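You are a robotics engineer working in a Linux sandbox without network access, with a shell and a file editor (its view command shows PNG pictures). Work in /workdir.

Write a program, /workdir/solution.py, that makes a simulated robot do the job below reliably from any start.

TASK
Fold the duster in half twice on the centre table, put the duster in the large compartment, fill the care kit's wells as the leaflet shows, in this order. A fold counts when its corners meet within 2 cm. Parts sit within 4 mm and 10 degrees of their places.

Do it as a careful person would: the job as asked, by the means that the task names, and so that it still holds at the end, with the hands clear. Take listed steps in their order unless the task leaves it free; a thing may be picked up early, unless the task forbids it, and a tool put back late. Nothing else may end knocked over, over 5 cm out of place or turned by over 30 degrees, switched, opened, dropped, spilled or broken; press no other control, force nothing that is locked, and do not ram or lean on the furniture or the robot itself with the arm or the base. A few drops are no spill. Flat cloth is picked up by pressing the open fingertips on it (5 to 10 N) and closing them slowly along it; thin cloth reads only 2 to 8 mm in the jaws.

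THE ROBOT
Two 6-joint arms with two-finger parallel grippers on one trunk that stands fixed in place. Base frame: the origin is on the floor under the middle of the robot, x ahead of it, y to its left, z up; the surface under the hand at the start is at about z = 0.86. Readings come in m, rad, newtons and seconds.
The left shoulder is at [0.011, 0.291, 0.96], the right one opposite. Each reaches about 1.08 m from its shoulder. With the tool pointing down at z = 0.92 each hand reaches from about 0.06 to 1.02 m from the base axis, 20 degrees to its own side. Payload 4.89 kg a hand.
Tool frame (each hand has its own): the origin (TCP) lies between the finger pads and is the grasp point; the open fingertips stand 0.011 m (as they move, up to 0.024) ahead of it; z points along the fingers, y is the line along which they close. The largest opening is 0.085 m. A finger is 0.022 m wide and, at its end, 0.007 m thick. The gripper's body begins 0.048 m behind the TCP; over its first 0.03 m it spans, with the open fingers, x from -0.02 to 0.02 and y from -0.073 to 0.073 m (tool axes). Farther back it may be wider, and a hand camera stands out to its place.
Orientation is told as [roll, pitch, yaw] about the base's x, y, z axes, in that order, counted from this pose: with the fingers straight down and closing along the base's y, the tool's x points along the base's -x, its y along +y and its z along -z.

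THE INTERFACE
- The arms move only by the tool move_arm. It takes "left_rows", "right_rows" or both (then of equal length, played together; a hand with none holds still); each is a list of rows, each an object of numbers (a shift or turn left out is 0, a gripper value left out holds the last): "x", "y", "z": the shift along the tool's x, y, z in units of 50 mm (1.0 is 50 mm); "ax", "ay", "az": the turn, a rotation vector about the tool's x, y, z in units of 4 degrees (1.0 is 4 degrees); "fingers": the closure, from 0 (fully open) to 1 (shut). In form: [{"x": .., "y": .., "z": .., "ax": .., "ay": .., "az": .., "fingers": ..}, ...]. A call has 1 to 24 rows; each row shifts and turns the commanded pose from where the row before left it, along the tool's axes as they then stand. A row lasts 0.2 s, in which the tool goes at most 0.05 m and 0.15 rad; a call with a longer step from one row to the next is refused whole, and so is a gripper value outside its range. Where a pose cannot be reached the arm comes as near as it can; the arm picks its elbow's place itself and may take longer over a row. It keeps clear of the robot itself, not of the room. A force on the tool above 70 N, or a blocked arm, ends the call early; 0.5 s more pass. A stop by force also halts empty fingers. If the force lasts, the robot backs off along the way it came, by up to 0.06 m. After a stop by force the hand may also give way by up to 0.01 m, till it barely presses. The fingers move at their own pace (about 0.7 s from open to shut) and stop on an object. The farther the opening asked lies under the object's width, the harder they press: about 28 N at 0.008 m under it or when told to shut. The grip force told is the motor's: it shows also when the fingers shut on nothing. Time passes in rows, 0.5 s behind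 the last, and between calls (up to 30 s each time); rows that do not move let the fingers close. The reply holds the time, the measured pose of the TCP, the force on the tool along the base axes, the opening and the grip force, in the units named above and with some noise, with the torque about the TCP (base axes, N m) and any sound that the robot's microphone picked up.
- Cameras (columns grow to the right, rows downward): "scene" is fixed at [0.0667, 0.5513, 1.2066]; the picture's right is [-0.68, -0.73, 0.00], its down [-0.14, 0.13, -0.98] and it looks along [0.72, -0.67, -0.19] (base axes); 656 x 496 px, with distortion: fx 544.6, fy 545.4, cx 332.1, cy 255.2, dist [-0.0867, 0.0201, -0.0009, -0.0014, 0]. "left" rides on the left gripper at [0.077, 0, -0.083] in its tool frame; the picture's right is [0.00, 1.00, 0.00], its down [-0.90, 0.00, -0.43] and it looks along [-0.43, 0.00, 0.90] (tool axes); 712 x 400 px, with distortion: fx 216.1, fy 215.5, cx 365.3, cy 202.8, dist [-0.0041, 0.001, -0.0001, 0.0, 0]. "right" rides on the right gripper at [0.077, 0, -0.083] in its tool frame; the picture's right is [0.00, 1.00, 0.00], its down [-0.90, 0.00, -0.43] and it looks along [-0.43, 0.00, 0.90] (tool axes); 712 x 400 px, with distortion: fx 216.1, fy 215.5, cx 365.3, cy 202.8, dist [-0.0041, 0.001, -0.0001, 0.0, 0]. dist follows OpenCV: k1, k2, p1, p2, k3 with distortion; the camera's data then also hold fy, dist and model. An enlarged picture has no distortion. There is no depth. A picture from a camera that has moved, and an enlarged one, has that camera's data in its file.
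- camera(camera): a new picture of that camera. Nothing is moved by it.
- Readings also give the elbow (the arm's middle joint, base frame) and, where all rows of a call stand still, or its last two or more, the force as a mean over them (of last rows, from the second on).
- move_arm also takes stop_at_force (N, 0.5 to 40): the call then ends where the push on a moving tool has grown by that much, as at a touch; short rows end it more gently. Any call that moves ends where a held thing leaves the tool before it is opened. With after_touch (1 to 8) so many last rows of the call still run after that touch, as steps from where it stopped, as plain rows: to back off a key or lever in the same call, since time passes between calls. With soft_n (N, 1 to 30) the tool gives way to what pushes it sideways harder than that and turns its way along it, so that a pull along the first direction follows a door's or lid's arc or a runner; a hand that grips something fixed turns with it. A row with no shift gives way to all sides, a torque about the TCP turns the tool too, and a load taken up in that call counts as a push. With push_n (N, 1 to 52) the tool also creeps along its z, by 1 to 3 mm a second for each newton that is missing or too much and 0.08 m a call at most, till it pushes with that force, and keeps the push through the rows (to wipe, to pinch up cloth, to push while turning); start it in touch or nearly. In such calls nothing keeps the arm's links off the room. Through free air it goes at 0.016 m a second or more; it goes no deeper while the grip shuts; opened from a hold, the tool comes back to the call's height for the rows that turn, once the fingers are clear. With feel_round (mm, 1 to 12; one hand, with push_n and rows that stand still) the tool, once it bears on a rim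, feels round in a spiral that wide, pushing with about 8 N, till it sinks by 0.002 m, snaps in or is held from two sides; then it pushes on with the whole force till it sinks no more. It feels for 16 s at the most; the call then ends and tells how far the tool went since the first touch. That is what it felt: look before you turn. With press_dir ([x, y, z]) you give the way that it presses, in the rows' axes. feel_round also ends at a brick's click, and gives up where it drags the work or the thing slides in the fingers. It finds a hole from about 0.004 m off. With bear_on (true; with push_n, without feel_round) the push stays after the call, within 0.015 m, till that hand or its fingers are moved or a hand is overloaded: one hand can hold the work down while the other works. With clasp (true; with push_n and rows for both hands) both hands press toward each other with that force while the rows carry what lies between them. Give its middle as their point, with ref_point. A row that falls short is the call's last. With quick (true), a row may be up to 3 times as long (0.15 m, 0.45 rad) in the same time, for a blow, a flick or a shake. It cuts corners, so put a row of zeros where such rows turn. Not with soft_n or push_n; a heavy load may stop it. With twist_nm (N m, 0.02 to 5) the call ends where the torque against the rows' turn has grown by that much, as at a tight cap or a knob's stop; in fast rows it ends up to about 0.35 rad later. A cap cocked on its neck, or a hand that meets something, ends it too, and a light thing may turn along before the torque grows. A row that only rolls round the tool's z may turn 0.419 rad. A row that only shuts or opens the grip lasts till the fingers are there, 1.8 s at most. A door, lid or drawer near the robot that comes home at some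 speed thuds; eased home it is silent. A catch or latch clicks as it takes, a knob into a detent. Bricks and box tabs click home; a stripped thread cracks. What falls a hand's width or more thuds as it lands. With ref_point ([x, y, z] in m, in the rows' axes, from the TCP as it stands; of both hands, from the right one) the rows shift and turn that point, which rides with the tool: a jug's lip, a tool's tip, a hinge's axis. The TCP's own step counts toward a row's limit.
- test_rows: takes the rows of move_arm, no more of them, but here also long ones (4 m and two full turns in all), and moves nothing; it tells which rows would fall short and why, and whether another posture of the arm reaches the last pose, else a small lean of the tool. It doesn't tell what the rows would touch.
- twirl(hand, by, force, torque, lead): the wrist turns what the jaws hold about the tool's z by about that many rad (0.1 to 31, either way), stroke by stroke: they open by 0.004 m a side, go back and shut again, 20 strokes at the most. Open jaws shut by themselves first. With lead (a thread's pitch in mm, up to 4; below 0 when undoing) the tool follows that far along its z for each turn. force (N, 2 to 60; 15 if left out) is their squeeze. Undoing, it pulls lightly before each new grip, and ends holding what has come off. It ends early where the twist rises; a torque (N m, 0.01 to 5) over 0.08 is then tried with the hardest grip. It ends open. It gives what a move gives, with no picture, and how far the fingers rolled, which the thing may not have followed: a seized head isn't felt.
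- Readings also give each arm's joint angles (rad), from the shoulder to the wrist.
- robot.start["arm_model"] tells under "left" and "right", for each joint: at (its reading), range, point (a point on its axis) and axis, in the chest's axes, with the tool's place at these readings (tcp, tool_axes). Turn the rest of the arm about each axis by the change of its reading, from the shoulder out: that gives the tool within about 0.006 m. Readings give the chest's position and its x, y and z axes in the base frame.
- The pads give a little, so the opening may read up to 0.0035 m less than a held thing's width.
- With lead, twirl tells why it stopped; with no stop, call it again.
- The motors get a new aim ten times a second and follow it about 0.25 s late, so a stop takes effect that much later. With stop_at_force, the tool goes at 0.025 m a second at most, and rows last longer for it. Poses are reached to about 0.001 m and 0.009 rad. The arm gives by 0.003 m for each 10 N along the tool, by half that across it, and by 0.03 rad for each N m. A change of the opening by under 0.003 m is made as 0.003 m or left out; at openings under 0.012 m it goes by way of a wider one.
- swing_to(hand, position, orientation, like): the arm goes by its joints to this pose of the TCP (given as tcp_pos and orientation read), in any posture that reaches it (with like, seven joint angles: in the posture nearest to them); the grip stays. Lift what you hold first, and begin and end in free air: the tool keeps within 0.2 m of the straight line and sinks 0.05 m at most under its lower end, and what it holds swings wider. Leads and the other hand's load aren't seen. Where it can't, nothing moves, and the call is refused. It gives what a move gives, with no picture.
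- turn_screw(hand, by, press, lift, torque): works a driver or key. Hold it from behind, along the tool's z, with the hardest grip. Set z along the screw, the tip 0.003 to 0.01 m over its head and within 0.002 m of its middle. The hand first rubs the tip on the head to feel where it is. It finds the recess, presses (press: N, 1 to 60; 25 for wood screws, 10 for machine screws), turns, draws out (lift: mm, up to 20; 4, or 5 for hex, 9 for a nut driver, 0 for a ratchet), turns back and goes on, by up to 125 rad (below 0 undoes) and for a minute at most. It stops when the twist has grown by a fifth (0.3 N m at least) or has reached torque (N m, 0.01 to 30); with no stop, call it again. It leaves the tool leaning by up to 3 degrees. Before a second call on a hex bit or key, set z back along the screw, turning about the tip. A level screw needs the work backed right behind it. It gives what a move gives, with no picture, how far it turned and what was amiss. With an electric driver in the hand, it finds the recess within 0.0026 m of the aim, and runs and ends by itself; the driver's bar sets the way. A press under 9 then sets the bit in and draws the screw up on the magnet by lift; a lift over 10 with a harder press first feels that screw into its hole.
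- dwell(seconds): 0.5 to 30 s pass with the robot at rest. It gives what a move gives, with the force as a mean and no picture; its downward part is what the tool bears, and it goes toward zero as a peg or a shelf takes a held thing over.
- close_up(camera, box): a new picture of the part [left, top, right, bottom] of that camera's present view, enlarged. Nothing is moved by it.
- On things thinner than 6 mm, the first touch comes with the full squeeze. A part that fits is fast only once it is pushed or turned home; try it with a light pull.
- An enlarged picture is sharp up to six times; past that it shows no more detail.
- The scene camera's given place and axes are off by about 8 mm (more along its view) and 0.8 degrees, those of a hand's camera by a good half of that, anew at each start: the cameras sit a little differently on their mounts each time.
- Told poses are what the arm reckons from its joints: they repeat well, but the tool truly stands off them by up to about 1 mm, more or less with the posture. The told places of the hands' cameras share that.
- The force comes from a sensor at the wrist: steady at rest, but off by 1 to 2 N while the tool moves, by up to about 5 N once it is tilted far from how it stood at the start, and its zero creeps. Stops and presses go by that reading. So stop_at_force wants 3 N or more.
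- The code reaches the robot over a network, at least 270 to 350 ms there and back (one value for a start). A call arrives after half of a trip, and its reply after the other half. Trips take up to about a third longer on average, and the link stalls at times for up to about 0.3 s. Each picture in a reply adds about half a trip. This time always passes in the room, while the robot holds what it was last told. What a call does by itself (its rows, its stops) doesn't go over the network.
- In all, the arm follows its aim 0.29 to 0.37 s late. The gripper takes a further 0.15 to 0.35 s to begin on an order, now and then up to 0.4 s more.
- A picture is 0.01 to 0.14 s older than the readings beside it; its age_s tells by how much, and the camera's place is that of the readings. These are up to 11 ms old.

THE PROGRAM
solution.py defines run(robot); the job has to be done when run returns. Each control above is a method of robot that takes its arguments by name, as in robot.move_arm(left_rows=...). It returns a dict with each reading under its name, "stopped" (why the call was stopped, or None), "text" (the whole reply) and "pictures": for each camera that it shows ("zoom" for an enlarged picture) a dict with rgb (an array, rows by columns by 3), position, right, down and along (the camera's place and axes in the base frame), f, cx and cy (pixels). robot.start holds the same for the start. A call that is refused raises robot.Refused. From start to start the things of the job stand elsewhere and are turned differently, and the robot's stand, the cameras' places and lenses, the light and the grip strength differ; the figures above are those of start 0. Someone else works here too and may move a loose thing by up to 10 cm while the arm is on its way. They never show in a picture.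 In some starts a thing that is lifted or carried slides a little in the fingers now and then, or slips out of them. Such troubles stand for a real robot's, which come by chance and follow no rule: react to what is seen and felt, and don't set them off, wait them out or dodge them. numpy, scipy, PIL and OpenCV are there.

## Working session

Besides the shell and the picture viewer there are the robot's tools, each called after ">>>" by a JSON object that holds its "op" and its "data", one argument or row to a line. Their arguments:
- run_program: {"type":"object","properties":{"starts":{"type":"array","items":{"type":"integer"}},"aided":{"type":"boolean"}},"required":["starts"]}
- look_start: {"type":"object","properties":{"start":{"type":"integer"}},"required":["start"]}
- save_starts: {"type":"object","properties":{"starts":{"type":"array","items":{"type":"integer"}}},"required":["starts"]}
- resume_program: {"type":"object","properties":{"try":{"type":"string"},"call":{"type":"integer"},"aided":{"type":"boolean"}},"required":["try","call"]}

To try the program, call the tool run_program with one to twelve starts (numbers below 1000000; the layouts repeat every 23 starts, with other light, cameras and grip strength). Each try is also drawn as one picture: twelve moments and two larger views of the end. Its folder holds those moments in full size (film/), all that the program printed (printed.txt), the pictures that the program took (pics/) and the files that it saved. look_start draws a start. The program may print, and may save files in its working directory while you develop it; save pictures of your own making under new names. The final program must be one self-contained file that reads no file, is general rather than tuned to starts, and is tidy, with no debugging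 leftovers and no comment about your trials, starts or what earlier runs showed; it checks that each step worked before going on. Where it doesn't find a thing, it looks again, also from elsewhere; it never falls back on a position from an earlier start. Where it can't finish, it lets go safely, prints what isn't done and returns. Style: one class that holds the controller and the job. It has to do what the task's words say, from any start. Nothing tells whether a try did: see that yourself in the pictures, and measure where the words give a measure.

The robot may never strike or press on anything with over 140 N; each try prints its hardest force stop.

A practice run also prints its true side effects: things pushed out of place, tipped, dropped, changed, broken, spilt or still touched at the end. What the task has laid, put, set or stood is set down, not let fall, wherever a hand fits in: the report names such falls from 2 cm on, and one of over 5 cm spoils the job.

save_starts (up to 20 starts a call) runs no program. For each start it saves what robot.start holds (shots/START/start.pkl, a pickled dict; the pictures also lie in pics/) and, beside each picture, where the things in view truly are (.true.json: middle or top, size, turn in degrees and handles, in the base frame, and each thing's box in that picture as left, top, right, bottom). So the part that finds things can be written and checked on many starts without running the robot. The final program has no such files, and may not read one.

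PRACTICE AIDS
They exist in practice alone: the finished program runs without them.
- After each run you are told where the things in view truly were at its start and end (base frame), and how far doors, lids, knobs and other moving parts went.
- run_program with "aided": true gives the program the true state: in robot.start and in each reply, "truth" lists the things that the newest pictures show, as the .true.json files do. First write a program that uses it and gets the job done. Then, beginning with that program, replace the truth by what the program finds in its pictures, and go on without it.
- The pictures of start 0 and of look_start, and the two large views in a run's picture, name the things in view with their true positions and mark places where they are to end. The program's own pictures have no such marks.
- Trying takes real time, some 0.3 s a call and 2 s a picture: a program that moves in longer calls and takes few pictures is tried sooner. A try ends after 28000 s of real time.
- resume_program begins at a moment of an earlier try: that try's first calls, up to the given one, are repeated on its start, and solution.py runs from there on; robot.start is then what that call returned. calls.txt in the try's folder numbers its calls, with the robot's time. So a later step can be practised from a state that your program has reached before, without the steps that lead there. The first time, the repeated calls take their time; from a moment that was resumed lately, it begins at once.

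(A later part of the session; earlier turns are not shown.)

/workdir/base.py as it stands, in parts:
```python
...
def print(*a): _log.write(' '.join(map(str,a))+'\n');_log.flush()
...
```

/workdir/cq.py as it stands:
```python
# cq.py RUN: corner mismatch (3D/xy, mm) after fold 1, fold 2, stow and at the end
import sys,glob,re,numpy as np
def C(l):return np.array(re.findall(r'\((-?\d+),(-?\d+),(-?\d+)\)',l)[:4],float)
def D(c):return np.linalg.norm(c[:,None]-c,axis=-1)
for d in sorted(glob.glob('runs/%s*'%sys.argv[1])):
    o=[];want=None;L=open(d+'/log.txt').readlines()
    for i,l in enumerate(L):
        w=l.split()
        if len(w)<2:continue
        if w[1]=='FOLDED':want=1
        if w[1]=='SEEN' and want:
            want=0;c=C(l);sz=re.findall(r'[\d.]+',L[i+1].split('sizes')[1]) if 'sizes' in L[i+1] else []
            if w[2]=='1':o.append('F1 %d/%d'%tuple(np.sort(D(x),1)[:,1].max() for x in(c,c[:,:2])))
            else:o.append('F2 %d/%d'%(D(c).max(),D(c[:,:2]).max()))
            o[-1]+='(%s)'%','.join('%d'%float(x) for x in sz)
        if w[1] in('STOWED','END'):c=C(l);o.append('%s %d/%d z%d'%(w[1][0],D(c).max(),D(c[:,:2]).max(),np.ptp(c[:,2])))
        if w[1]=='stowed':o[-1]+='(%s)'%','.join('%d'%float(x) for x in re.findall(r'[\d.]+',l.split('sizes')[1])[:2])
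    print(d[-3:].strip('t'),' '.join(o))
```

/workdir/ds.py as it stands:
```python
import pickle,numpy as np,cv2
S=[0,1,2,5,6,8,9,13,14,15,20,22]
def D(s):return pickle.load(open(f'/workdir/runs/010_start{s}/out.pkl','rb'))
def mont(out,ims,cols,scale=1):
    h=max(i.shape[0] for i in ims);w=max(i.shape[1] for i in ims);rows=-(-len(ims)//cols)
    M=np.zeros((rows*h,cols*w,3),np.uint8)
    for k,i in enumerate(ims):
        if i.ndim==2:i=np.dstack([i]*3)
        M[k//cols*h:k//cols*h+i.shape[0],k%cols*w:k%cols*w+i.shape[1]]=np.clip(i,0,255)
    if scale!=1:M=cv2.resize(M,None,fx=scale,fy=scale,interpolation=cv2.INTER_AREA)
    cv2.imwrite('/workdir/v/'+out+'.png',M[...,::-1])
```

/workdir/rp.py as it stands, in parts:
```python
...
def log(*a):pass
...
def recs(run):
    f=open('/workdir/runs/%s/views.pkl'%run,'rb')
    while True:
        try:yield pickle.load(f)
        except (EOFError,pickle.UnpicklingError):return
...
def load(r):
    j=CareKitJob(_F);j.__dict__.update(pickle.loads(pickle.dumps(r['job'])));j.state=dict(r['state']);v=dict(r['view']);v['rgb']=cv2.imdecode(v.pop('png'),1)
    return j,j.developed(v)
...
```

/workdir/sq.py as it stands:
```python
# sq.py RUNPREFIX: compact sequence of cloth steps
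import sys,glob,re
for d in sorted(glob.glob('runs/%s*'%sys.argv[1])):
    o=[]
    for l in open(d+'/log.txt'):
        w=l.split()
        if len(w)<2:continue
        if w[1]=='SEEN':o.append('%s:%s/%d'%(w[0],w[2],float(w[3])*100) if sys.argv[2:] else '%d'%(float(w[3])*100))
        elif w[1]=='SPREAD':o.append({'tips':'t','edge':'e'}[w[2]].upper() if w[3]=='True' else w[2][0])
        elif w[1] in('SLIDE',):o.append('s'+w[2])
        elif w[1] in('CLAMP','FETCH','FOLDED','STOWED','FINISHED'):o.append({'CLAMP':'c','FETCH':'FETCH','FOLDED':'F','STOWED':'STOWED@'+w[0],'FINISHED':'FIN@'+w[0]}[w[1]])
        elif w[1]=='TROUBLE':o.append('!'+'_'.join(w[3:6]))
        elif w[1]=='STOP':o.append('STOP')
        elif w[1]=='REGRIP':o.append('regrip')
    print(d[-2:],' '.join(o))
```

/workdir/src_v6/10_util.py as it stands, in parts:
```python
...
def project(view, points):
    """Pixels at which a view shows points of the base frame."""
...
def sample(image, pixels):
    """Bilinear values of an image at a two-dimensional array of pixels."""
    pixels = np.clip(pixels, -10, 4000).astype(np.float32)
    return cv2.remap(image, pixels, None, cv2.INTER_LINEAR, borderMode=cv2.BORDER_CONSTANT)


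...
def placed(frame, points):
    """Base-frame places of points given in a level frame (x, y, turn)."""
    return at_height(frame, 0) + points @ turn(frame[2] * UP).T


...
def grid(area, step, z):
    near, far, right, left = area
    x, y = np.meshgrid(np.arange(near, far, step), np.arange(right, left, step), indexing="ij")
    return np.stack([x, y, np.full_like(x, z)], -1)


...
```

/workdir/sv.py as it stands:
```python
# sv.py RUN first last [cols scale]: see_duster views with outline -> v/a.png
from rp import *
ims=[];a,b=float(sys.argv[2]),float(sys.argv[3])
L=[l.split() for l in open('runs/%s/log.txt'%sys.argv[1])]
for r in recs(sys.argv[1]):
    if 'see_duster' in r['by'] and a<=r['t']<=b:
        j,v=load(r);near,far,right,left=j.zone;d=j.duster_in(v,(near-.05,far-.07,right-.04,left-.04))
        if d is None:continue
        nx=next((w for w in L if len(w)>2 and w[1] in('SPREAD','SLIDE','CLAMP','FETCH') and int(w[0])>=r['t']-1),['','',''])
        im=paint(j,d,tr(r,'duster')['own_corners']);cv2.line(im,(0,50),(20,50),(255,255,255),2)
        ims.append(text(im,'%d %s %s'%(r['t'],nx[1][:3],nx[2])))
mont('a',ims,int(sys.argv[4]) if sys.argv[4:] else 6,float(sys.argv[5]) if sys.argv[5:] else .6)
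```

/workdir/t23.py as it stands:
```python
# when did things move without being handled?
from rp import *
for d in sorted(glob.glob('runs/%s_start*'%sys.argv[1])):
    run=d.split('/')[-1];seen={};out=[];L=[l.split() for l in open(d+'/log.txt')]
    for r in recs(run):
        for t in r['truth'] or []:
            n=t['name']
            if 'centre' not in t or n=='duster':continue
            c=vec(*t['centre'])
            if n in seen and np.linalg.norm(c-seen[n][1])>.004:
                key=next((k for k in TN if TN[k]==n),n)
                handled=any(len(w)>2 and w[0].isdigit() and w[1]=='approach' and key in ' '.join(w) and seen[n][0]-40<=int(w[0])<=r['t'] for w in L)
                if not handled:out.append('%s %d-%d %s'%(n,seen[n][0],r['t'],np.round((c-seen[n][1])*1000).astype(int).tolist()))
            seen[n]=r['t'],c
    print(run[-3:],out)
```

>>> {"op": "run_program", "data": {
  "starts": [47,54,66,69,70,71,72,73,74,75,76,77],
  "aided": true
}}

```text
start 47: the program ran to its end; ended at 990 s after 485 calls; force stops 0; side effects: none; picture: runs/029_start47/film.png
truly, at the start (base frame, m): duster middle [0.804, 0.313, 0.881], its own corners [[0.822, 0.203, 0.861], [0.844, 0.301, 0.861], [0.805, 0.427, 0.861], [0.772, 0.229, 0.878]], 21% lying open; centre table top [1.115, 0.15, 0.86], turned 90.0 degrees; large compartment top [0.879, -0.111, 0.875], turned -90.0 degrees; polish bottle middle [0.716, -0.038, 0.92], turned -173.0 degrees; fret oil bottle middle [0.788, 0.099, 0.873], turned 1.0 degrees; dusting brush middle [0.712, -0.09, 0.906], turned -180.0 degrees; guitar slide middle [0.707, -0.165, 0.899], turned 19.0 degrees; bridge pin tube middle [0.739, -0.255, 0.895], turned -163.0 degrees; lube stick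 middle [0.662, -0.124, 0.869], turned 92.0 degrees; pick tin middle [0.681, -0.344, 0.882], turned 60.0 degrees; wax pot middle [0.749, -0.421, 0.875], turned -177.0 degrees; packing work board middle [0.845, -0.17, 0.865], turned -90.0 degrees; care kit case middle [0.879, -0.17, 0.883], turned -90.0 degrees
truly, at the end (base frame, m): duster middle [0.875, -0.111, 0.879], its own corners [[0.802, -0.182, 0.876], [0.807, -0.178, 0.885], [0.799, -0.177, 0.88], [0.804, -0.179, 0.879]], 26% lying open; centre table top [1.115, 0.15, 0.86], turned 90.0 degrees; large compartment top [0.879, -0.111, 0.875], turned -90.0 degrees; polish bottle middle [0.95, -0.245, 0.925], turned 127.0 degrees; fret oil bottle middle [0.951, -0.301, 0.916], turned 67.0 degrees; dusting brush middle [0.903, -0.245, 0.911], turned 170.0 degrees; guitar slide middle [0.902, -0.302, 0.904], turned 11.0 degrees; bridge pin tube middle [0.855, -0.245, 0.9], turned -164.0 degrees; lube stick middle [0.854, -0.301, 0.898], turned 128.0 degrees; pick tin middle [0.807, -0.246, 0.892], turned 96.0 degrees; wax pot middle [0.807, -0.301, 0.893], turned -11.0 degrees
truly, parts that move: gummed tape dispenser lever turns from 0 (shut) to 40 (open) degrees: -0 at the start, -0 to -0 on the way, -0 at the end
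Done.

start 54: the program ran to its end; ended at 985 s after 460 calls; force stops 0; side effects: none; picture: runs/029_start54/film.png
truly, at the start (base frame, m): duster middle [0.721, 0.331, 0.88], its own corners [[0.688, 0.223, 0.861], [0.762, 0.314, 0.861], [0.784, 0.413, 0.861], [0.663, 0.271, 0.864]], 22% lying open; centre table top [1.015, 0.15, 0.86], turned 90.0 degrees; large compartment top [0.779, -0.111, 0.875], turned -90.0 degrees; polish bottle middle [0.697, 0.048, 0.92], turned 96.0 degrees; fret oil bottle middle [0.584, 0.096, 0.873], turned 15.0 degrees; dusting brush middle [0.622, -0.28, 0.906], turned -141.0 degrees; guitar slide middle [0.609, -0.136, 0.899], turned 117.0 degrees; bridge pin tube middle [0.641, -0.057, 0.895], turned 34.0 degrees; lube stick middle [0.648, -0.331, 0.893], turned -7.0 degrees; pick tin middle [0.689, -0.424, 0.878], turned 2.0 degrees; wax pot middle [0.625, -0.388, 0.888], turned -2.0 degrees; packing work board middle [0.745, -0.17, 0.865], turned -90.0 degrees; care kit case middle [0.779, -0.17, 0.883], turned -90.0 degrees
truly, at the end (base frame, m): duster middle [0.776, -0.112, 0.879], its own corners [[0.705, -0.183, 0.876], [0.71, -0.182, 0.883], [0.705, -0.183, 0.879], [0.706, -0.181, 0.878]], 26% lying open; centre table top [1.015, 0.15, 0.86], turned 90.0 degrees; large compartment top [0.779, -0.111, 0.875], turned -90.0 degrees; polish bottle middle [0.851, -0.246, 0.925], turned 115.0 degrees; fret oil bottle middle [0.851, -0.301, 0.916], turned -111.0 degrees; dusting brush middle [0.802, -0.246, 0.911], turned -141.0 degrees; guitar slide middle [0.803, -0.301, 0.904], turned 106.0 degrees; bridge pin tube middle [0.754, -0.246, 0.9], turned 12.0 degrees; lube stick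 middle [0.754, -0.302, 0.898], turned -7.0 degrees; pick tin middle [0.707, -0.246, 0.892], turned 119.0 degrees; wax pot middle [0.707, -0.302, 0.893], turned 8.0 degrees
truly, parts that move: gummed tape dispenser lever turns from 0 (shut) to 40 (open) degrees: -0 at the start, -0 to -0 on the way, -0 at the end; guitar high e string slides from 0 (shut) to 4 (open) mm: -0 at the start, -0 to -0 on the way, -0 at the end
Done.

start 66: the program ran to its end; ended at 953 s after 453 calls; force stops 0; side effects: none; picture: runs/029_start66/film.png
truly, at the start (base frame, m): duster middle [0.768, 0.273, 0.88], its own corners [[0.771, 0.162, 0.861], [0.814, 0.267, 0.861], [0.784, 0.37, 0.861], [0.722, 0.196, 0.881]], 22% lying open; centre table top [1.015, 0.1, 0.86], turned 90.0 degrees; large compartment top [0.779, -0.161, 0.875], turned -90.0 degrees; polish bottle middle [0.633, -0.024, 0.92], turned -90.0 degrees; fret oil bottle middle [0.642, -0.192, 0.911], turned -81.0 degrees; dusting brush middle [0.583, -0.098, 0.896], turned -105.0 degrees; guitar slide middle [0.728, -0.422, 0.899], turned 102.0 degrees; bridge pin tube middle [0.641, -0.136, 0.895], turned -94.0 degrees; lube stick middle [0.697, 0.032, 0.869], turned -6.0 degrees; pick tin middle [0.599, -0.291, 0.887], turned -70.0 degrees; wax pot middle [0.614, -0.412, 0.888], turned -23.0 degrees; packing work board middle [0.745, -0.22, 0.865], turned -90.0 degrees; care kit case middle [0.779, -0.22, 0.883], turned -90.0 degrees
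truly, at the end (base frame, m): duster middle [0.773, -0.158, 0.879], its own corners [[0.7, -0.229, 0.879], [0.705, -0.22, 0.886], [0.7, -0.226, 0.881], [0.698, -0.226, 0.879]], 26% lying open; centre table top [1.015, 0.1, 0.86], turned 90.0 degrees; large compartment top [0.779, -0.16, 0.875], turned -90.0 degrees; polish bottle middle [0.85, -0.294, 0.925], turned -140.0 degrees; fret oil bottle middle [0.85, -0.351, 0.916], turned -91.0 degrees; dusting brush middle [0.802, -0.296, 0.911], turned -124.0 degrees; guitar slide middle [0.802, -0.352, 0.904], turned 111.0 degrees; bridge pin tube middle [0.754, -0.294, 0.9], turned -102.0 degrees; lube stick middle [0.756, -0.351, 0.898], turned -14.0 degrees; pick tin middle [0.706, -0.294, 0.892], turned -110.0 degrees; wax pot middle [0.707, -0.35, 0.893], turned -13.0 degrees; packing work board middle [0.745, -0.22, 0.865], turned -90.0 degrees
truly, parts that move: gummed tape dispenser lever turns from 0 (shut) to 40 (open) degrees: -0 at the start, -0 to -0 on the way, -0 at the end; guitar high e string slides from 0 (shut) to 4 (open) mm: -0 at the start, -0 to -0 on the way, -0 at the end
Done.

start 69: the program ran to its end; ended at 879 s after 437 calls; force stops 0; side effects: none; picture: runs/029_start69/film.png
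truly, at the start (base frame, m): duster middle [0.785, 0.208, 0.88], its own corners [[0.81, 0.099, 0.861], [0.827, 0.204, 0.861], [0.791, 0.311, 0.861], [0.749, 0.122, 0.868]], 21% lying open; centre table top [1.015, 0.1, 0.86], turned 90.0 degrees; large compartment top [0.779, -0.161, 0.875], turned -90.0 degrees; polish bottle middle [0.607, -0.033, 0.92], turned 64.0 degrees; fret oil bottle middle [0.626, -0.224, 0.911], turned 81.0 degrees; dusting brush middle [0.584, -0.189, 0.896], turned 15.0 degrees; guitar slide middle [0.687, 0.051, 0.872], turned 0.0 degrees; bridge pin tube middle [0.629, -0.179, 0.895], turned 129.0 degrees; lube stick middle [0.574, -0.296, 0.869], turned 86.0 degrees; pick tin middle [0.633, -0.353, 0.887], turned -90.0 degrees; wax pot middle [0.606, -0.437, 0.888], turned -54.0 degrees; packing work board middle [0.745, -0.22, 0.865], turned -90.0 degrees; care kit case middle [0.779, -0.22, 0.883], turned -90.0 degrees
truly, at the end (base frame, m): duster middle [0.772, -0.164, 0.879], its own corners [[0.696, -0.226, 0.886], [0.703, -0.231, 0.886], [0.697, -0.231, 0.879], [0.697, -0.228, 0.882]], 26% lying open; centre table top [1.015, 0.1, 0.86], turned 90.0 degrees; large compartment top [0.779, -0.161, 0.875], turned -90.0 degrees; polish bottle middle [0.85, -0.296, 0.925], turned 44.0 degrees; fret oil bottle middle [0.851, -0.352, 0.916], turned 41.0 degrees; dusting brush middle [0.804, -0.297, 0.911], turned 6.0 degrees; guitar slide middle [0.802, -0.352, 0.904], turned 15.0 degrees; bridge pin tube middle [0.754, -0.296, 0.9], turned 119.0 degrees; lube stick middle [0.755, -0.352, 0.898], turned 146.0 degrees; pick tin middle [0.706, -0.296, 0.892], turned -120.0 degrees; wax pot middle [0.707, -0.353, 0.893],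 turned -44.0 degrees; packing work board middle [0.745, -0.22, 0.865], turned -90.0 degrees
truly, parts that move: gummed tape dispenser lever turns from 0 (shut) to 40 (open) degrees: -0 at the start, -0 to -0 on the way, -0 at the end; guitar g tuning peg turns from -360 (shut) to 360 (open) degrees: 0 at the start, 0 to 0 on the way, 0 at the end; guitar high e string slides from 0 (shut) to 4 (open) mm: -0 at the start, -0 to -0 on the way, -0 at the end
Done.

start 70: the program ran to its end; ended at 1019 s after 497 calls; force stops 0; side effects: none; picture: runs/029_start70/film.png
truly, at the start (base frame, m): duster middle [0.804, 0.312, 0.881], its own corners [[0.822, 0.203, 0.861], [0.844, 0.301, 0.861], [0.805, 0.427, 0.861], [0.772, 0.229, 0.878]], 21% lying open; centre table top [1.115, 0.15, 0.86], turned 90.0 degrees; large compartment top [0.879, -0.111, 0.875], turned -90.0 degrees; polish bottle middle [0.716, -0.038, 0.92], turned -173.0 degrees; fret oil bottle middle [0.788, 0.098, 0.873], turned 1.0 degrees; dusting brush middle [0.712, -0.09, 0.906], turned -180.0 degrees; guitar slide middle [0.707, -0.165, 0.899], turned 19.0 degrees; bridge pin tube middle [0.739, -0.255, 0.895], turned -163.0 degrees; lube stick middle [0.662, -0.124, 0.869], turned 92.0 degrees; pick tin middle [0.681, -0.344, 0.882], turned 60.0 degrees; wax pot middle [0.749, -0.421, 0.875], turned -177.0 degrees; packing work board middle [0.845, -0.17, 0.865], turned -90.0 degrees; care kit case middle [0.879, -0.17, 0.883], turned -90.0 degrees
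truly, at the end (base frame, m): duster middle [0.874, -0.111, 0.879], its own corners [[0.803, -0.184, 0.876], [0.807, -0.179, 0.889], [0.803, -0.18, 0.88], [0.805, -0.181, 0.878]], 26% lying open; centre table top [1.115, 0.15, 0.86], turned 90.0 degrees; large compartment top [0.879, -0.111, 0.875], turned -90.0 degrees; polish bottle middle [0.952, -0.245, 0.925], turned 127.0 degrees; fret oil bottle middle [0.95, -0.302, 0.916], turned 66.0 degrees; dusting brush middle [0.902, -0.246, 0.911], turned 170.0 degrees; guitar slide middle [0.902, -0.301, 0.904], turned 9.0 degrees; bridge pin tube middle [0.854, -0.246, 0.9], turned -163.0 degrees; lube stick middle [0.854, -0.301, 0.898], turned 128.0 degrees; pick tin middle [0.806, -0.246, 0.892], turned 97.0 degrees; wax pot middle [0.806, -0.301, 0.893], turned -12.0 degrees
truly, parts that move: gummed tape dispenser lever turns from 0 (shut) to 40 (open) degrees: -0 at the start, -0 to -0 on the way, -0 at the end; guitar g tuning peg turns from -360 (shut) to 360 (open) degrees: 0 at the start, 0 to 0 on the way, 0 at the end; guitar high e string slides from 0 (shut) to 4 (open) mm: -0 at the start, -0 to -0 on the way, -0 at the end
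Done.

start 71: the program ran to its end; ended at 1072 s after 487 calls; force stops 0; side effects: none; picture: runs/029_start71/film.png
truly, at the start (base frame, m): duster middle [0.811, 0.141, 0.88], its own corners [[0.809, 0.024, 0.861], [0.847, 0.121, 0.861], [0.81, 0.247, 0.861], [0.766, 0.063, 0.869]], 20% lying open; centre table top [1.065, 0.05, 0.86], turned 90.0 degrees; large compartment top [0.829, -0.211, 0.875], turned -90.0 degrees; polish bottle middle [0.667, -0.4, 0.92], turned 157.0 degrees; fret oil bottle middle [0.634, -0.15, 0.901], turned -123.0 degrees; dusting brush middle [0.683, -0.189, 0.906], turned -90.0 degrees; guitar slide middle [0.673, -0.009, 0.872], turned 0.0 degrees; bridge pin tube middle [0.697, -0.265, 0.895], turned 178.0 degrees; lube stick middle [0.658, -0.247, 0.893], turned 98.0 degrees; pick tin middle [0.738, -0.532, 0.878], turned -173.0 degrees; wax pot middle [0.67, -0.528, 0.875], turned 3.0 degrees
truly, at the end (base frame, m): duster middle [0.826, -0.213, 0.879], its own corners [[0.757, -0.286, 0.876], [0.757, -0.283, 0.878], [0.755, -0.282, 0.88], [0.762, -0.284, 0.884]], 26% lying open; centre table top [1.065, 0.05, 0.86], turned 90.0 degrees; large compartment top [0.829, -0.211, 0.875], turned -90.0 degrees; polish bottle middle [0.901, -0.345, 0.925], turned 137.0 degrees; fret oil bottle middle [0.9, -0.402, 0.916], turned -143.0 degrees; dusting brush middle [0.852, -0.346, 0.911], turned -100.0 degrees; guitar slide middle [0.852, -0.402, 0.904], turned -155.0 degrees; bridge pin tube middle [0.805, -0.346, 0.9], turned 178.0 degrees; lube stick middle [0.805, -0.403, 0.898], turned 88.0 degrees; pick tin middle [0.757, -0.347, 0.892], turned -46.0 degrees; wax pot middle [0.756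, -0.402, 0.893], turned 79.0 degrees
truly, parts that move: gummed tape dispenser lever turns from 0 (shut) to 40 (open) degrees: -0 at the start, -0 to -0 on the way, -0 at the end; guitar g tuning peg turns from -360 (shut) to 360 (open) degrees: 0 at the start, 0 to 0 on the way, 0 at the end; guitar high e tuning peg turns from -360 (shut) to 360 (open) degrees: 0 at the start, 0 to 0 on the way, 0 at the end; guitar b tuning peg turns from -360 (shut) to 360 (open) degrees: 0 at the start, 0 to 0 on the way, 0 at the end; guitar high e string slides from 0 (shut) to 4 (open) mm: -0 at the start, -0 to -0 on the way, -0 at the end
Done.

start 72: the program ran to its end; ended at 1705 s after 610 calls; force stops 0; side effects: ck duster is still touched; picture: runs/029_start72/film.png
truly, at the start (base frame, m): duster middle [0.721, 0.187, 0.88], its own corners [[0.745, 0.076, 0.861], [0.758, 0.176, 0.861], [0.703, 0.295, 0.861], [0.69, 0.108, 0.866]], 20% lying open; centre table top [1.015, 0.1, 0.86], turned 90.0 degrees; large compartment top [0.779, -0.161, 0.875], turned -90.0 degrees; polish bottle middle [0.634, -0.091, 0.92], turned -128.0 degrees; fret oil bottle middle [0.583, -0.156, 0.901], turned -32.0 degrees; dusting brush middle [0.648, -0.257, 0.906], turned 173.0 degrees; guitar slide middle [0.689, -0.01, 0.899], turned 139.0 degrees; bridge pin tube middle [0.615, -0.371, 0.895], turned -116.0 degrees; lube stick middle [0.71, -0.454, 0.883], turned -13.0 degrees; pick tin middle [0.628, -0.308, 0.887], turned 108.0 degrees; wax pot middle [0.556, -0.406, 0.875], turned -93.0 degrees; packing work board middle [0.745, -0.22, 0.865], turned -90.0 degrees; care kit case middle [0.779, -0.22, 0.883], turned -90.0 degrees
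truly, at the end (base frame, m): duster middle [0.59, 0.182, 0.883], its own corners [[0.6, 0.045, 0.904], [0.601, 0.059, 0.907], [0.543, 0.178, 0.897], [0.61, 0.251, 0.896]], 20% lying open; centre table top [1.015, 0.1, 0.86], turned 90.0 degrees; large compartment top [0.779, -0.161, 0.875], turned -90.0 degrees; polish bottle middle [0.634, -0.091, 0.92], turned -128.0 degrees; fret oil bottle middle [0.583, -0.156, 0.901], turned -32.0 degrees; dusting brush middle [0.648, -0.257, 0.906], turned 173.0 degrees; guitar slide middle [0.646, -0.186, 0.899], turned 129.0 degrees; lube stick middle [0.71, -0.454, 0.883], turned -13.0 degrees; pick tin middle [0.628, -0.308, 0.887], turned 108.0 degrees; wax pot middle [0.556, -0.406, 0.875], turned -93.0 degrees; packing work board middle [0.745, -0.22, 0.865], turned -90.0 degrees; care kit case middle [0.779, -0.22, 0.883], turned -90.0 degrees; gummed tape dispenser middle [0.828, 0.66, 0.951], turned -180.0 degrees
truly, parts that move: gummed tape dispenser lever turns from 0 (shut) to 40 (open) degrees: -0 at the start, -0 to -0 on the way, -0 at the end; guitar high e tuning peg turns from -360 (shut) to 360 (open) degrees: 0 at the start, 0 to 0 on the way, 0 at the end; guitar b tuning peg turns from -360 (shut) to 360 (open) degrees: 0 at the start, 0 to 0 on the way, 0 at the end; guitar g tuning peg turns from -360 (shut) to 360 (open) degrees: 0 at the start, 0 to 0 on the way, 0 at the end; guitar high e string slides from 0 (shut) to 4 (open) mm: -0 at the start, -0 to -0 on the way, -0 at the end
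Broken off: the duster would not lie right

start 73: the program ran to its end; ended at 1213 s after 515 calls; force stops 0; side effects: none; picture: runs/029_start73/film.png
truly, at the start (base frame, m): duster middle [0.703, 0.336, 0.882], its own corners [[0.735, 0.224, 0.861], [0.737, 0.336, 0.861], [0.687, 0.45, 0.861], [0.682, 0.276, 0.877]], 18% lying open; centre table top [1.015, 0.2, 0.86], turned 90.0 degrees; large compartment top [0.779, -0.061, 0.875], turned -90.0 degrees; polish bottle middle [0.618, -0.189, 0.92], turned 168.0 degrees; fret oil bottle middle [0.642, 0.043, 0.911], turned -139.0 degrees; dusting brush middle [0.633, -0.039, 0.906], turned -90.0 degrees; guitar slide middle [0.633, -0.093, 0.899], turned -90.0 degrees; bridge pin tube middle [0.584, -0.041, 0.885], turned -100.0 degrees; lube stick middle [0.586, -0.137, 0.883], turned -4.0 degrees; pick tin middle [0.603, -0.332, 0.887], turned -68.0 degrees; wax pot middle [0.643, -0.138, 0.888], turned -98.0 degrees; packing work board middle [0.745, -0.12, 0.865], turned -90.0 degrees; care kit case middle [0.779, -0.12, 0.883], turned -90.0 degrees
truly, at the end (base frame, m): duster middle [0.773, -0.064, 0.879], its own corners [[0.702, -0.137, 0.878], [0.706, -0.128, 0.886], [0.7, -0.131, 0.88], [0.704, -0.134, 0.88]], 27% lying open; centre table top [1.015, 0.2, 0.86], turned 90.0 degrees; large compartment top [0.779, -0.061, 0.875], turned -90.0 degrees; polish bottle middle [0.85, -0.196, 0.925], turned -172.0 degrees; fret oil bottle middle [0.851, -0.253, 0.916], turned -159.0 degrees; dusting brush middle [0.803, -0.196, 0.911], turned -110.0 degrees; guitar slide middle [0.802, -0.253, 0.904], turned -43.0 degrees; bridge pin tube middle [0.755, -0.196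, 0.9], turned -110.0 degrees; lube stick middle [0.755, -0.252, 0.898], turned -14.0 degrees; pick tin middle [0.706, -0.196, 0.892], turned -28.0 degrees; wax pot middle [0.706, -0.252, 0.893], turned -108.0 degrees
truly, parts that move: gummed tape dispenser lever turns from 0 (shut) to 40 (open) degrees: -0 at the start, -0 to -0 on the way, -0 at the end; guitar b tuning peg turns from -360 (shut) to 360 (open) degrees: 0 at the start, 0 to 0 on the way, 0 at the end; guitar high e tuning peg turns from -360 (shut) to 360 (open) degrees: 0 at the start, 0 to 0 on the way, 0 at the end; guitar g tuning peg turns from -360 (shut) to 360 (open) degrees: 0 at the start, 0 to 0 on the way, 0 at the end; guitar high e string slides from 0 (shut) to 4 (open) mm: -0 at the start, -0 to -0 on the way, -0 at the end
Done.

start 74: the program ran to its end; ended at 1354 s after 660 calls; force stops 0; side effects: none; picture: runs/029_start74/film.png
truly, at the start (base frame, m): duster middle [0.758, 0.214, 0.881], its own corners [[0.78, 0.102, 0.861], [0.782, 0.223, 0.861], [0.742, 0.324, 0.861], [0.747, 0.164, 0.88]], 17% lying open; centre table top [1.015, 0.1, 0.86], turned 90.0 degrees; large compartment top [0.779, -0.161, 0.875], turned -90.0 degrees; polish bottle middle [0.686, -0.009, 0.92], turned -47.0 degrees; fret oil bottle middle [0.602, -0.101, 0.911], turned -40.0 degrees; dusting brush middle [0.645, -0.146, 0.906], turned -169.0 degrees; guitar slide middle [0.605, -0.189, 0.899], turned -22.0 degrees; bridge pin tube middle [0.568, -0.272, 0.871], turned -90.0 degrees; lube stick middle [0.69, -0.411, 0.893], turned 40.0 degrees; pick tin middle [0.633, -0.353, 0.887], turned -90.0 degrees; wax pot middle [0.636, -0.48, 0.875], turned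 -4.0 degrees; packing work board middle [0.745, -0.22, 0.865], turned -90.0 degrees; care kit case middle [0.779, -0.22, 0.883], turned -90.0 degrees
truly, at the end (base frame, m): duster middle [0.776, -0.155, 0.879], its own corners [[0.709, -0.231, 0.876], [0.706, -0.227, 0.876], [0.702, -0.224, 0.877], [0.706, -0.215, 0.883]], 27% lying open; centre table top [1.015, 0.1, 0.86], turned 90.0 degrees; large compartment top [0.779, -0.161, 0.875], turned -90.0 degrees; polish bottle middle [0.85, -0.295, 0.925], turned -108.0 degrees; fret oil bottle middle [0.85, -0.351, 0.916], turned -87.0 degrees; dusting brush middle [0.803, -0.295, 0.911], turned -174.0 degrees; guitar slide middle [0.804, -0.352, 0.904], turned -32.0 degrees; bridge pin tube middle [0.754, -0.295, 0.9], turned -147.0 degrees; lube stick middle [0.755, -0.352, 0.898], turned 40.0 degrees; pick tin middle [0.706, -0.295, 0.892], turned -120.0 degrees; wax pot middle [0.707, -0.352, 0.893], turned 168.0 degrees; packing work board middle [0.745, -0.22, 0.865], turned -90.0 degrees
truly, parts that move: gummed tape dispenser lever turns from 0 (shut) to 40 (open) degrees: -0 at the start, -0 to -0 on the way, -0 at the end; guitar high e string slides from 0 (shut) to 4 (open) mm: -0 at the start, -0 to -0 on the way, -0 at the end
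Done.

start 75: the program ran to its end; ended at 976 s after 466 calls; force stops 0; side effects: none; picture: runs/029_start75/film.png
truly, at the start (base frame, m): duster middle [0.714, 0.224, 0.882], its own corners [[0.764, 0.128, 0.861], [0.762, 0.239, 0.861], [0.674, 0.313, 0.861], [0.706, 0.146, 0.862]], 21% lying open; centre table top [1.015, 0.1, 0.86], turned 90.0 degrees; large compartment top [0.779, -0.161, 0.875], turned -90.0 degrees; polish bottle middle [0.668, 0.07, 0.877], turned 0.0 degrees; fret oil bottle middle [0.731, -0.022, 0.911], turned 151.0 degrees; dusting brush middle [0.63, -0.081, 0.906], turned -19.0 degrees; guitar slide middle [0.697, -0.431, 0.899], turned 61.0 degrees; bridge pin tube middle [0.563, -0.162, 0.871], turned -96.0 degrees; lube stick middle [0.588, -0.114, 0.883], turned 127.0 degrees; pick tin middle [0.564, -0.355, 0.878], turned -91.0 degrees; wax pot middle [0.554, -0.23, 0.875], turned 96.0 degrees; packing work board middle [0.745, -0.22, 0.865], turned -90.0 degrees; care kit case middle [0.779, -0.22, 0.883], turned -90.0 degrees
truly, at the end (base frame, m): duster middle [0.772, -0.16, 0.879], its own corners [[0.698, -0.229, 0.881], [0.707, -0.229, 0.883], [0.7, -0.232, 0.876], [0.701, -0.231, 0.878]], 26% lying open; centre table top [1.015, 0.1, 0.86], turned 90.0 degrees; large compartment top [0.779, -0.161, 0.875], turned -90.0 degrees; polish bottle middle [0.85, -0.295, 0.925], turned -175.0 degrees; fret oil bottle middle [0.851, -0.352, 0.916], turned 130.0 degrees; dusting brush middle [0.802, -0.296, 0.911], turned -39.0 degrees; guitar slide middle [0.803, -0.351, 0.904], turned 73.0 degrees; bridge pin tube middle [0.755, -0.296, 0.9], turned -55.0 degrees; lube stick middle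 [0.755, -0.351, 0.898], turned 117.0 degrees; pick tin middle [0.706, -0.295, 0.892], turned -129.0 degrees; wax pot middle [0.707, -0.351, 0.893], turned 79.0 degrees; packing work board middle [0.745, -0.22, 0.865], turned -90.0 degrees
truly, parts that move: gummed tape dispenser lever turns from 0 (shut) to 40 (open) degrees: -0 at the start, -0 to -0 on the way, -0 at the end; guitar high e string slides from 0 (shut) to 4 (open) mm: -0 at the start, -0 to -0 on the way, -0 at the end
Done.

start 76: the program ran to its end; ended at 1033 s after 448 calls; force stops 0; side effects: none; picture: runs/029_start76/film.png
truly, at the start (base frame, m): duster middle [0.884, 0.284, 0.883], its own corners [[0.87, 0.176, 0.861], [0.928, 0.256, 0.861], [0.911, 0.379, 0.861], [0.819, 0.235, 0.861]], 18% lying open; centre table top [1.115, 0.15, 0.86], turned 90.0 degrees; large compartment top [0.879, -0.111, 0.875], turned -90.0 degrees; polish bottle middle [0.733, 0.026, 0.92], turned -90.0 degrees; fret oil bottle middle [0.681, -0.196, 0.901], turned -124.0 degrees; dusting brush middle [0.711, -0.076, 0.906], turned 20.0 degrees; guitar slide middle [0.729, -0.309, 0.899], turned 88.0 degrees; bridge pin tube middle [0.719, -0.034, 0.895], turned 0.0 degrees; lube stick middle [0.775, -0.382, 0.893], turned 38.0 degrees; pick tin middle [0.733, -0.26, 0.887], turned -114.0 degrees; wax pot middle [0.679, -0.363, 0.875], turned -92.0 degrees
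truly, at the end (base frame, m): duster middle [0.874, -0.116, 0.879], its own corners [[0.801, -0.185, 0.878], [0.802, -0.185, 0.876], [0.805, -0.185, 0.886], [0.801, -0.183, 0.883]], 26% lying open; centre table top [1.115, 0.15, 0.86], turned 90.0 degrees; large compartment top [0.878, -0.113, 0.875], turned -90.0 degrees; polish bottle middle [0.948, -0.247, 0.925], turned -105.0 degrees; fret oil bottle middle [0.948, -0.304, 0.916], turned -134.0 degrees; dusting brush middle [0.902, -0.248, 0.911], turned -20.0 degrees; guitar slide middle [0.901, -0.304, 0.904], turned 38.0 degrees; bridge pin tube middle [0.853, -0.247, 0.9], turned -19.0 degrees; lube stick middle [0.852, -0.304, 0.898], turned 48.0 degrees; pick tin middle [0.804, -0.248, 0.892], turned -75.0 degrees; wax pot middle [0.805, -0.304, 0.893], turned -79.0 degrees
truly, parts that move: gummed tape dispenser lever turns from 0 (shut) to 40 (open) degrees: -0 at the start, -0 to -0 on the way, -0 at the end; guitar high e tuning peg turns from -360 (shut) to 360 (open) degrees: 0 at the start, 0 to 0 on the way, 0 at the end; guitar high e string slides from 0 (shut) to 4 (open) mm: -0 at the start, -0 to -0 on the way, -0 at the end
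Done.

start 77: the program ran to its end; ended at 1204 s after 553 calls; force stops 0; side effects: none; picture: runs/029_start77/film.png
truly, at the start (base frame, m): duster middle [0.721, 0.331, 0.88], its own corners [[0.688, 0.223, 0.861], [0.762, 0.314, 0.861], [0.784, 0.413, 0.861], [0.663, 0.271, 0.864]], 22% lying open; centre table top [1.015, 0.15, 0.86], turned 90.0 degrees; large compartment top [0.779, -0.111, 0.875], turned -90.0 degrees; polish bottle middle [0.697, 0.048, 0.92], turned 96.0 degrees; fret oil bottle middle [0.584, 0.096, 0.873], turned 15.0 degrees; dusting brush middle [0.622, -0.28, 0.906], turned -141.0 degrees; guitar slide middle [0.609, -0.136, 0.899], turned 117.0 degrees; bridge pin tube middle [0.641, -0.057, 0.895], turned 34.0 degrees; lube stick middle [0.648, -0.331, 0.893], turned -7.0 degrees; pick tin middle [0.689, -0.424, 0.878], turned 2.0 degrees; wax pot middle [0.625, -0.388, 0.888], turned -2.0 degrees; care kit case middle [0.779, -0.17, 0.883], turned -90.0 degrees; packing work board middle [0.745, -0.17, 0.865], turned -90.0 degrees
truly, at the end (base frame, m): duster middle [0.775, -0.114, 0.879], its own corners [[0.702, -0.183, 0.878], [0.702, -0.183, 0.876], [0.707, -0.181, 0.884], [0.705, -0.182, 0.879]], 26% lying open; centre table top [1.015, 0.15, 0.86], turned 90.0 degrees; large compartment top [0.779, -0.111, 0.875], turned -90.0 degrees; polish bottle middle [0.85, -0.247, 0.925], turned 95.0 degrees; fret oil bottle middle [0.85, -0.303, 0.916], turned -59.0 degrees; dusting brush middle [0.803, -0.246, 0.911], turned -142.0 degrees; guitar slide middle [0.803, -0.302, 0.904], turned 106.0 degrees; bridge pin tube middle [0.754, -0.246, 0.9], turned 12.0 degrees; lube stick middle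 [0.754, -0.303, 0.898], turned -8.0 degrees; pick tin middle [0.707, -0.247, 0.892], turned 119.0 degrees; wax pot middle [0.706, -0.303, 0.893], turned 8.0 degrees
truly, parts that move: gummed tape dispenser lever turns from 0 (shut) to 40 (open) degrees: -0 at the start, -0 to -0 on the way, -0 at the end; guitar g tuning peg turns from -360 (shut) to 360 (open) degrees: 0 at the start, 0 to 0 on the way, 0 at the end; guitar high e string slides from 0 (shut) to 4 (open) mm: -0 at the start, -0 to -0 on the way, -0 at the end
Done.
```

```bash
cd /workdir; python3 sq.py 029; python3 cq.py 029; python3 t23.py 029; grep -h -E ' (watch|regain) ' runs/029_start*/log.txt | awk '{printf "%s:%s ", substr($2,1,1),$3}'; python3 sv.py 029_start72 0 1800 8 .45
```

```text
47 20 t 94 s0 c F 51 s1 c F 27 s2 c STOWED@407 STOP FIN@990
54 22 t 35 e 56 t 56 e 101 s0 c F 52 s1 c F 26 s2 c STOWED@576 FIN@984
66 22 t 56 e 89 s0 c F 51 s1 c F 26 s2 c STOWED@478 STOP STOP FIN@953
69 22 t 72 e 86 e 99 s0 c F 52 s1 c F 27 s2 c STOWED@482 FIN@879
70 20 t 97 s0 c F 51 s1 c F 26 s2 c STOWED@418 STOP STOP FIN@1019
71 19 t 65 e !duster_slipped,_or 28 t 38 t 69 e 99 s0 c F 52 s1 c F 27 s2 c STOWED@596 FIN@1072
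72 31 !duster_lies_out 27 t 50 e STOP !duster_slipped,_or 31 t 51 e 69 FETCH 28 t 69 e 91 e 101 s0 c F 54 t 60 e 96 e 101 s0 125 FETCH 24 t !duster_slipped,_or 27 t 39 t 56 e 64 t 96 s0 c F 53 t 69 e STOP !duster_slipped,_or 34 t 86 s0 96 s0 87 s0 c 102 e 102 s0 c F 54 t 56 e 72 FETCH 27 t 34 t
73 18 t 38 t 40 t !duster_slipped,_or 21 t 47 e 44 e 52 FETCH 23 t 33 t 75 e 100 s0 c F 50 s1 c F 27 s2 c STOWED@826 STOP FIN@1213
74 19 t 66 e 102 s0 c F 53 s1 c F 27 s2 c STOWED@428 regrip !fret_oil_is FIN@1354
75 20 t 46 e 97 s0 c F 51 s1 c F 27 s2 c STOWED@471 FIN@976
76 18 t 43 t 44 e !duster_slipped,_or 27 t 95 s0 c F 51 s1 c F 26 s2 c STOWED@570 STOP FIN@1032
77 STOP !arm_was_stopped: 22 t 31 t 36 t 28 t 50 e 99 s0 c F 51 s1 c F 26 s2 c STOWED@743 FIN@1204
47 F1 12/8(151,305) F2 9/8(154,156) S 11/8 z10(149,151) E 11/8 z9
54 F1 6/5(151,302) F2 9/5(151,156) S 8/5 z7(149,153) E 8/5 z7
66 F1 9/8(152,303) F2 14/13(152,156) S 12/10 z7(148,152) E 12/10 z7
69 F1 6/5(153,304) F2 17/11(152,156) S 9/8 z7(148,151) E 9/8 z7
70 F1 9/3(151,302) F2 15/6(151,157) S 14/6 z13(148,152) E 14/6 z13
71 F1 8/7(151,305) F2 9/5(153,157) S 9/7 z8(149,153) E 9/7 z8
72 F1 20/19(156,349) F1 39/38(154,341) F1 7/6(155,351)
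73 F1 9/8(149,303) F2 14/12(154,156) S 12/9 z7(149,154) E 12/9 z8
74 F1 14/14(155,307) F2 21/19(155,155) S 17/16 z7(154,154) E 17/16 z7
75 F1 7/7(152,302) F2 8/6(154,155) S 10/9 z7(150,149) E 10/9 z7
76 F1 4/4(152,301) F2 9/3(152,156) S 10/4 z10(148,152) E 10/4 z10
77 F1 11/9(150,302) F2 8/2(151,155) S 9/5 z8(147,153) E 9/5 z8
t47 []
t54 []
t66 []
t69 []
t70 []
t71 []
t72 []
t73 []
t74 ['fret oil bottle 786-807 [-3, -19, 0]']
t75 []
t76 []
t77 []
w:0.991 w:0.99 w:1.0 w:0.996 w:0.997 w:0.983 w:1.0 w:0.996 w:0.934 w:0.97 w:1.0 w:0.991 w:1.0 w:0.996 w:1.0 w:1.0 w:1.0 w:1.0 w:0.952 w:0.924 w:1.0 w:0.959 
```

View /workdir/v/a.png

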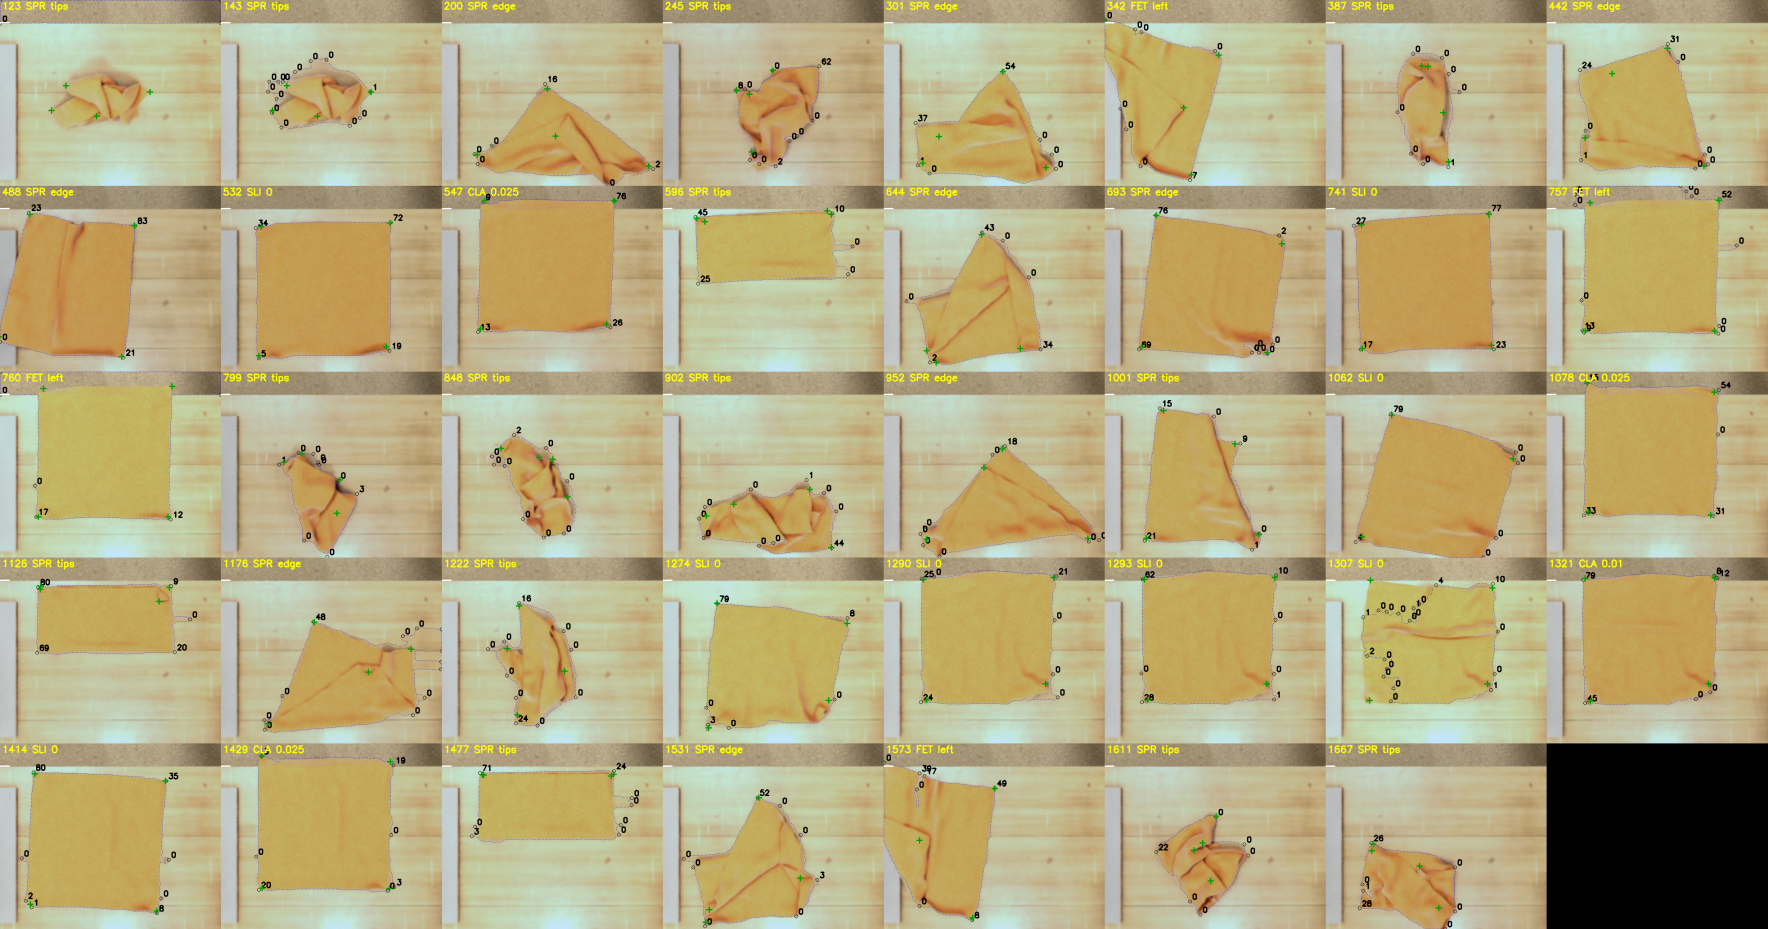

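```bash
cd /workdir; cat > tmp/a.py <<'E'
from rp import *
ims=[]
for r in recs('029_start72'):
    if 'see_duster' in r['by'] and int(round(r['t'])) in (596,757,1307,123):
        j,v=load(r);near,far,right,left=j.zone;area=(near-.05,far-.07,right-.04,left-.04)
        cells=placed(j.bench,grid(area,.001,.863));px=project(v,cells);raw=sample(v['rgb'],px);col=sample(v['colours'],px)
        clipped=np.mean((raw[...,0]>251)&(raw[...,2]<130))
        print(r['t'],j.white['left'],'clipped',clipped,np.mean(raw[...,0]>251),'cloth',raw[150,200],'wood',raw[300,400],raw[135,400],'floor',raw[10,200])
        y=0.12+0.4*min(8*clipped,1);red=col@np.float32([1,y-1.35,.35-y])
        g=lambda a:np.dstack([np.clip((a-np.percentile(a,1))/(np.percentile(a,99)-np.percentile(a,1))*255,0,255).astype(np.uint8)]*3)
        ims+=[raw,g(red),g(raw[...,2].astype(float)),g(np.log((raw[...,1]+10.)/(raw[...,2]+10.)))]
mont('a',ims,4,.7)
E
PYTHONPATH=.:$PYTHONPATH python3 tmp/a.py
```

```text
123.4 [221. 188. 172.] clipped 0.08141214993367295 0.8217059615450999 cloth [254 207 152] wood [255 224 166] [255 201 135] floor [218 165 120]
596.3 [221. 188. 172.] clipped 0.2279037197398204 0.8400112435460566 cloth [253 193  93] wood [255 222 165] [255 201 136] floor [222 170 123]
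```

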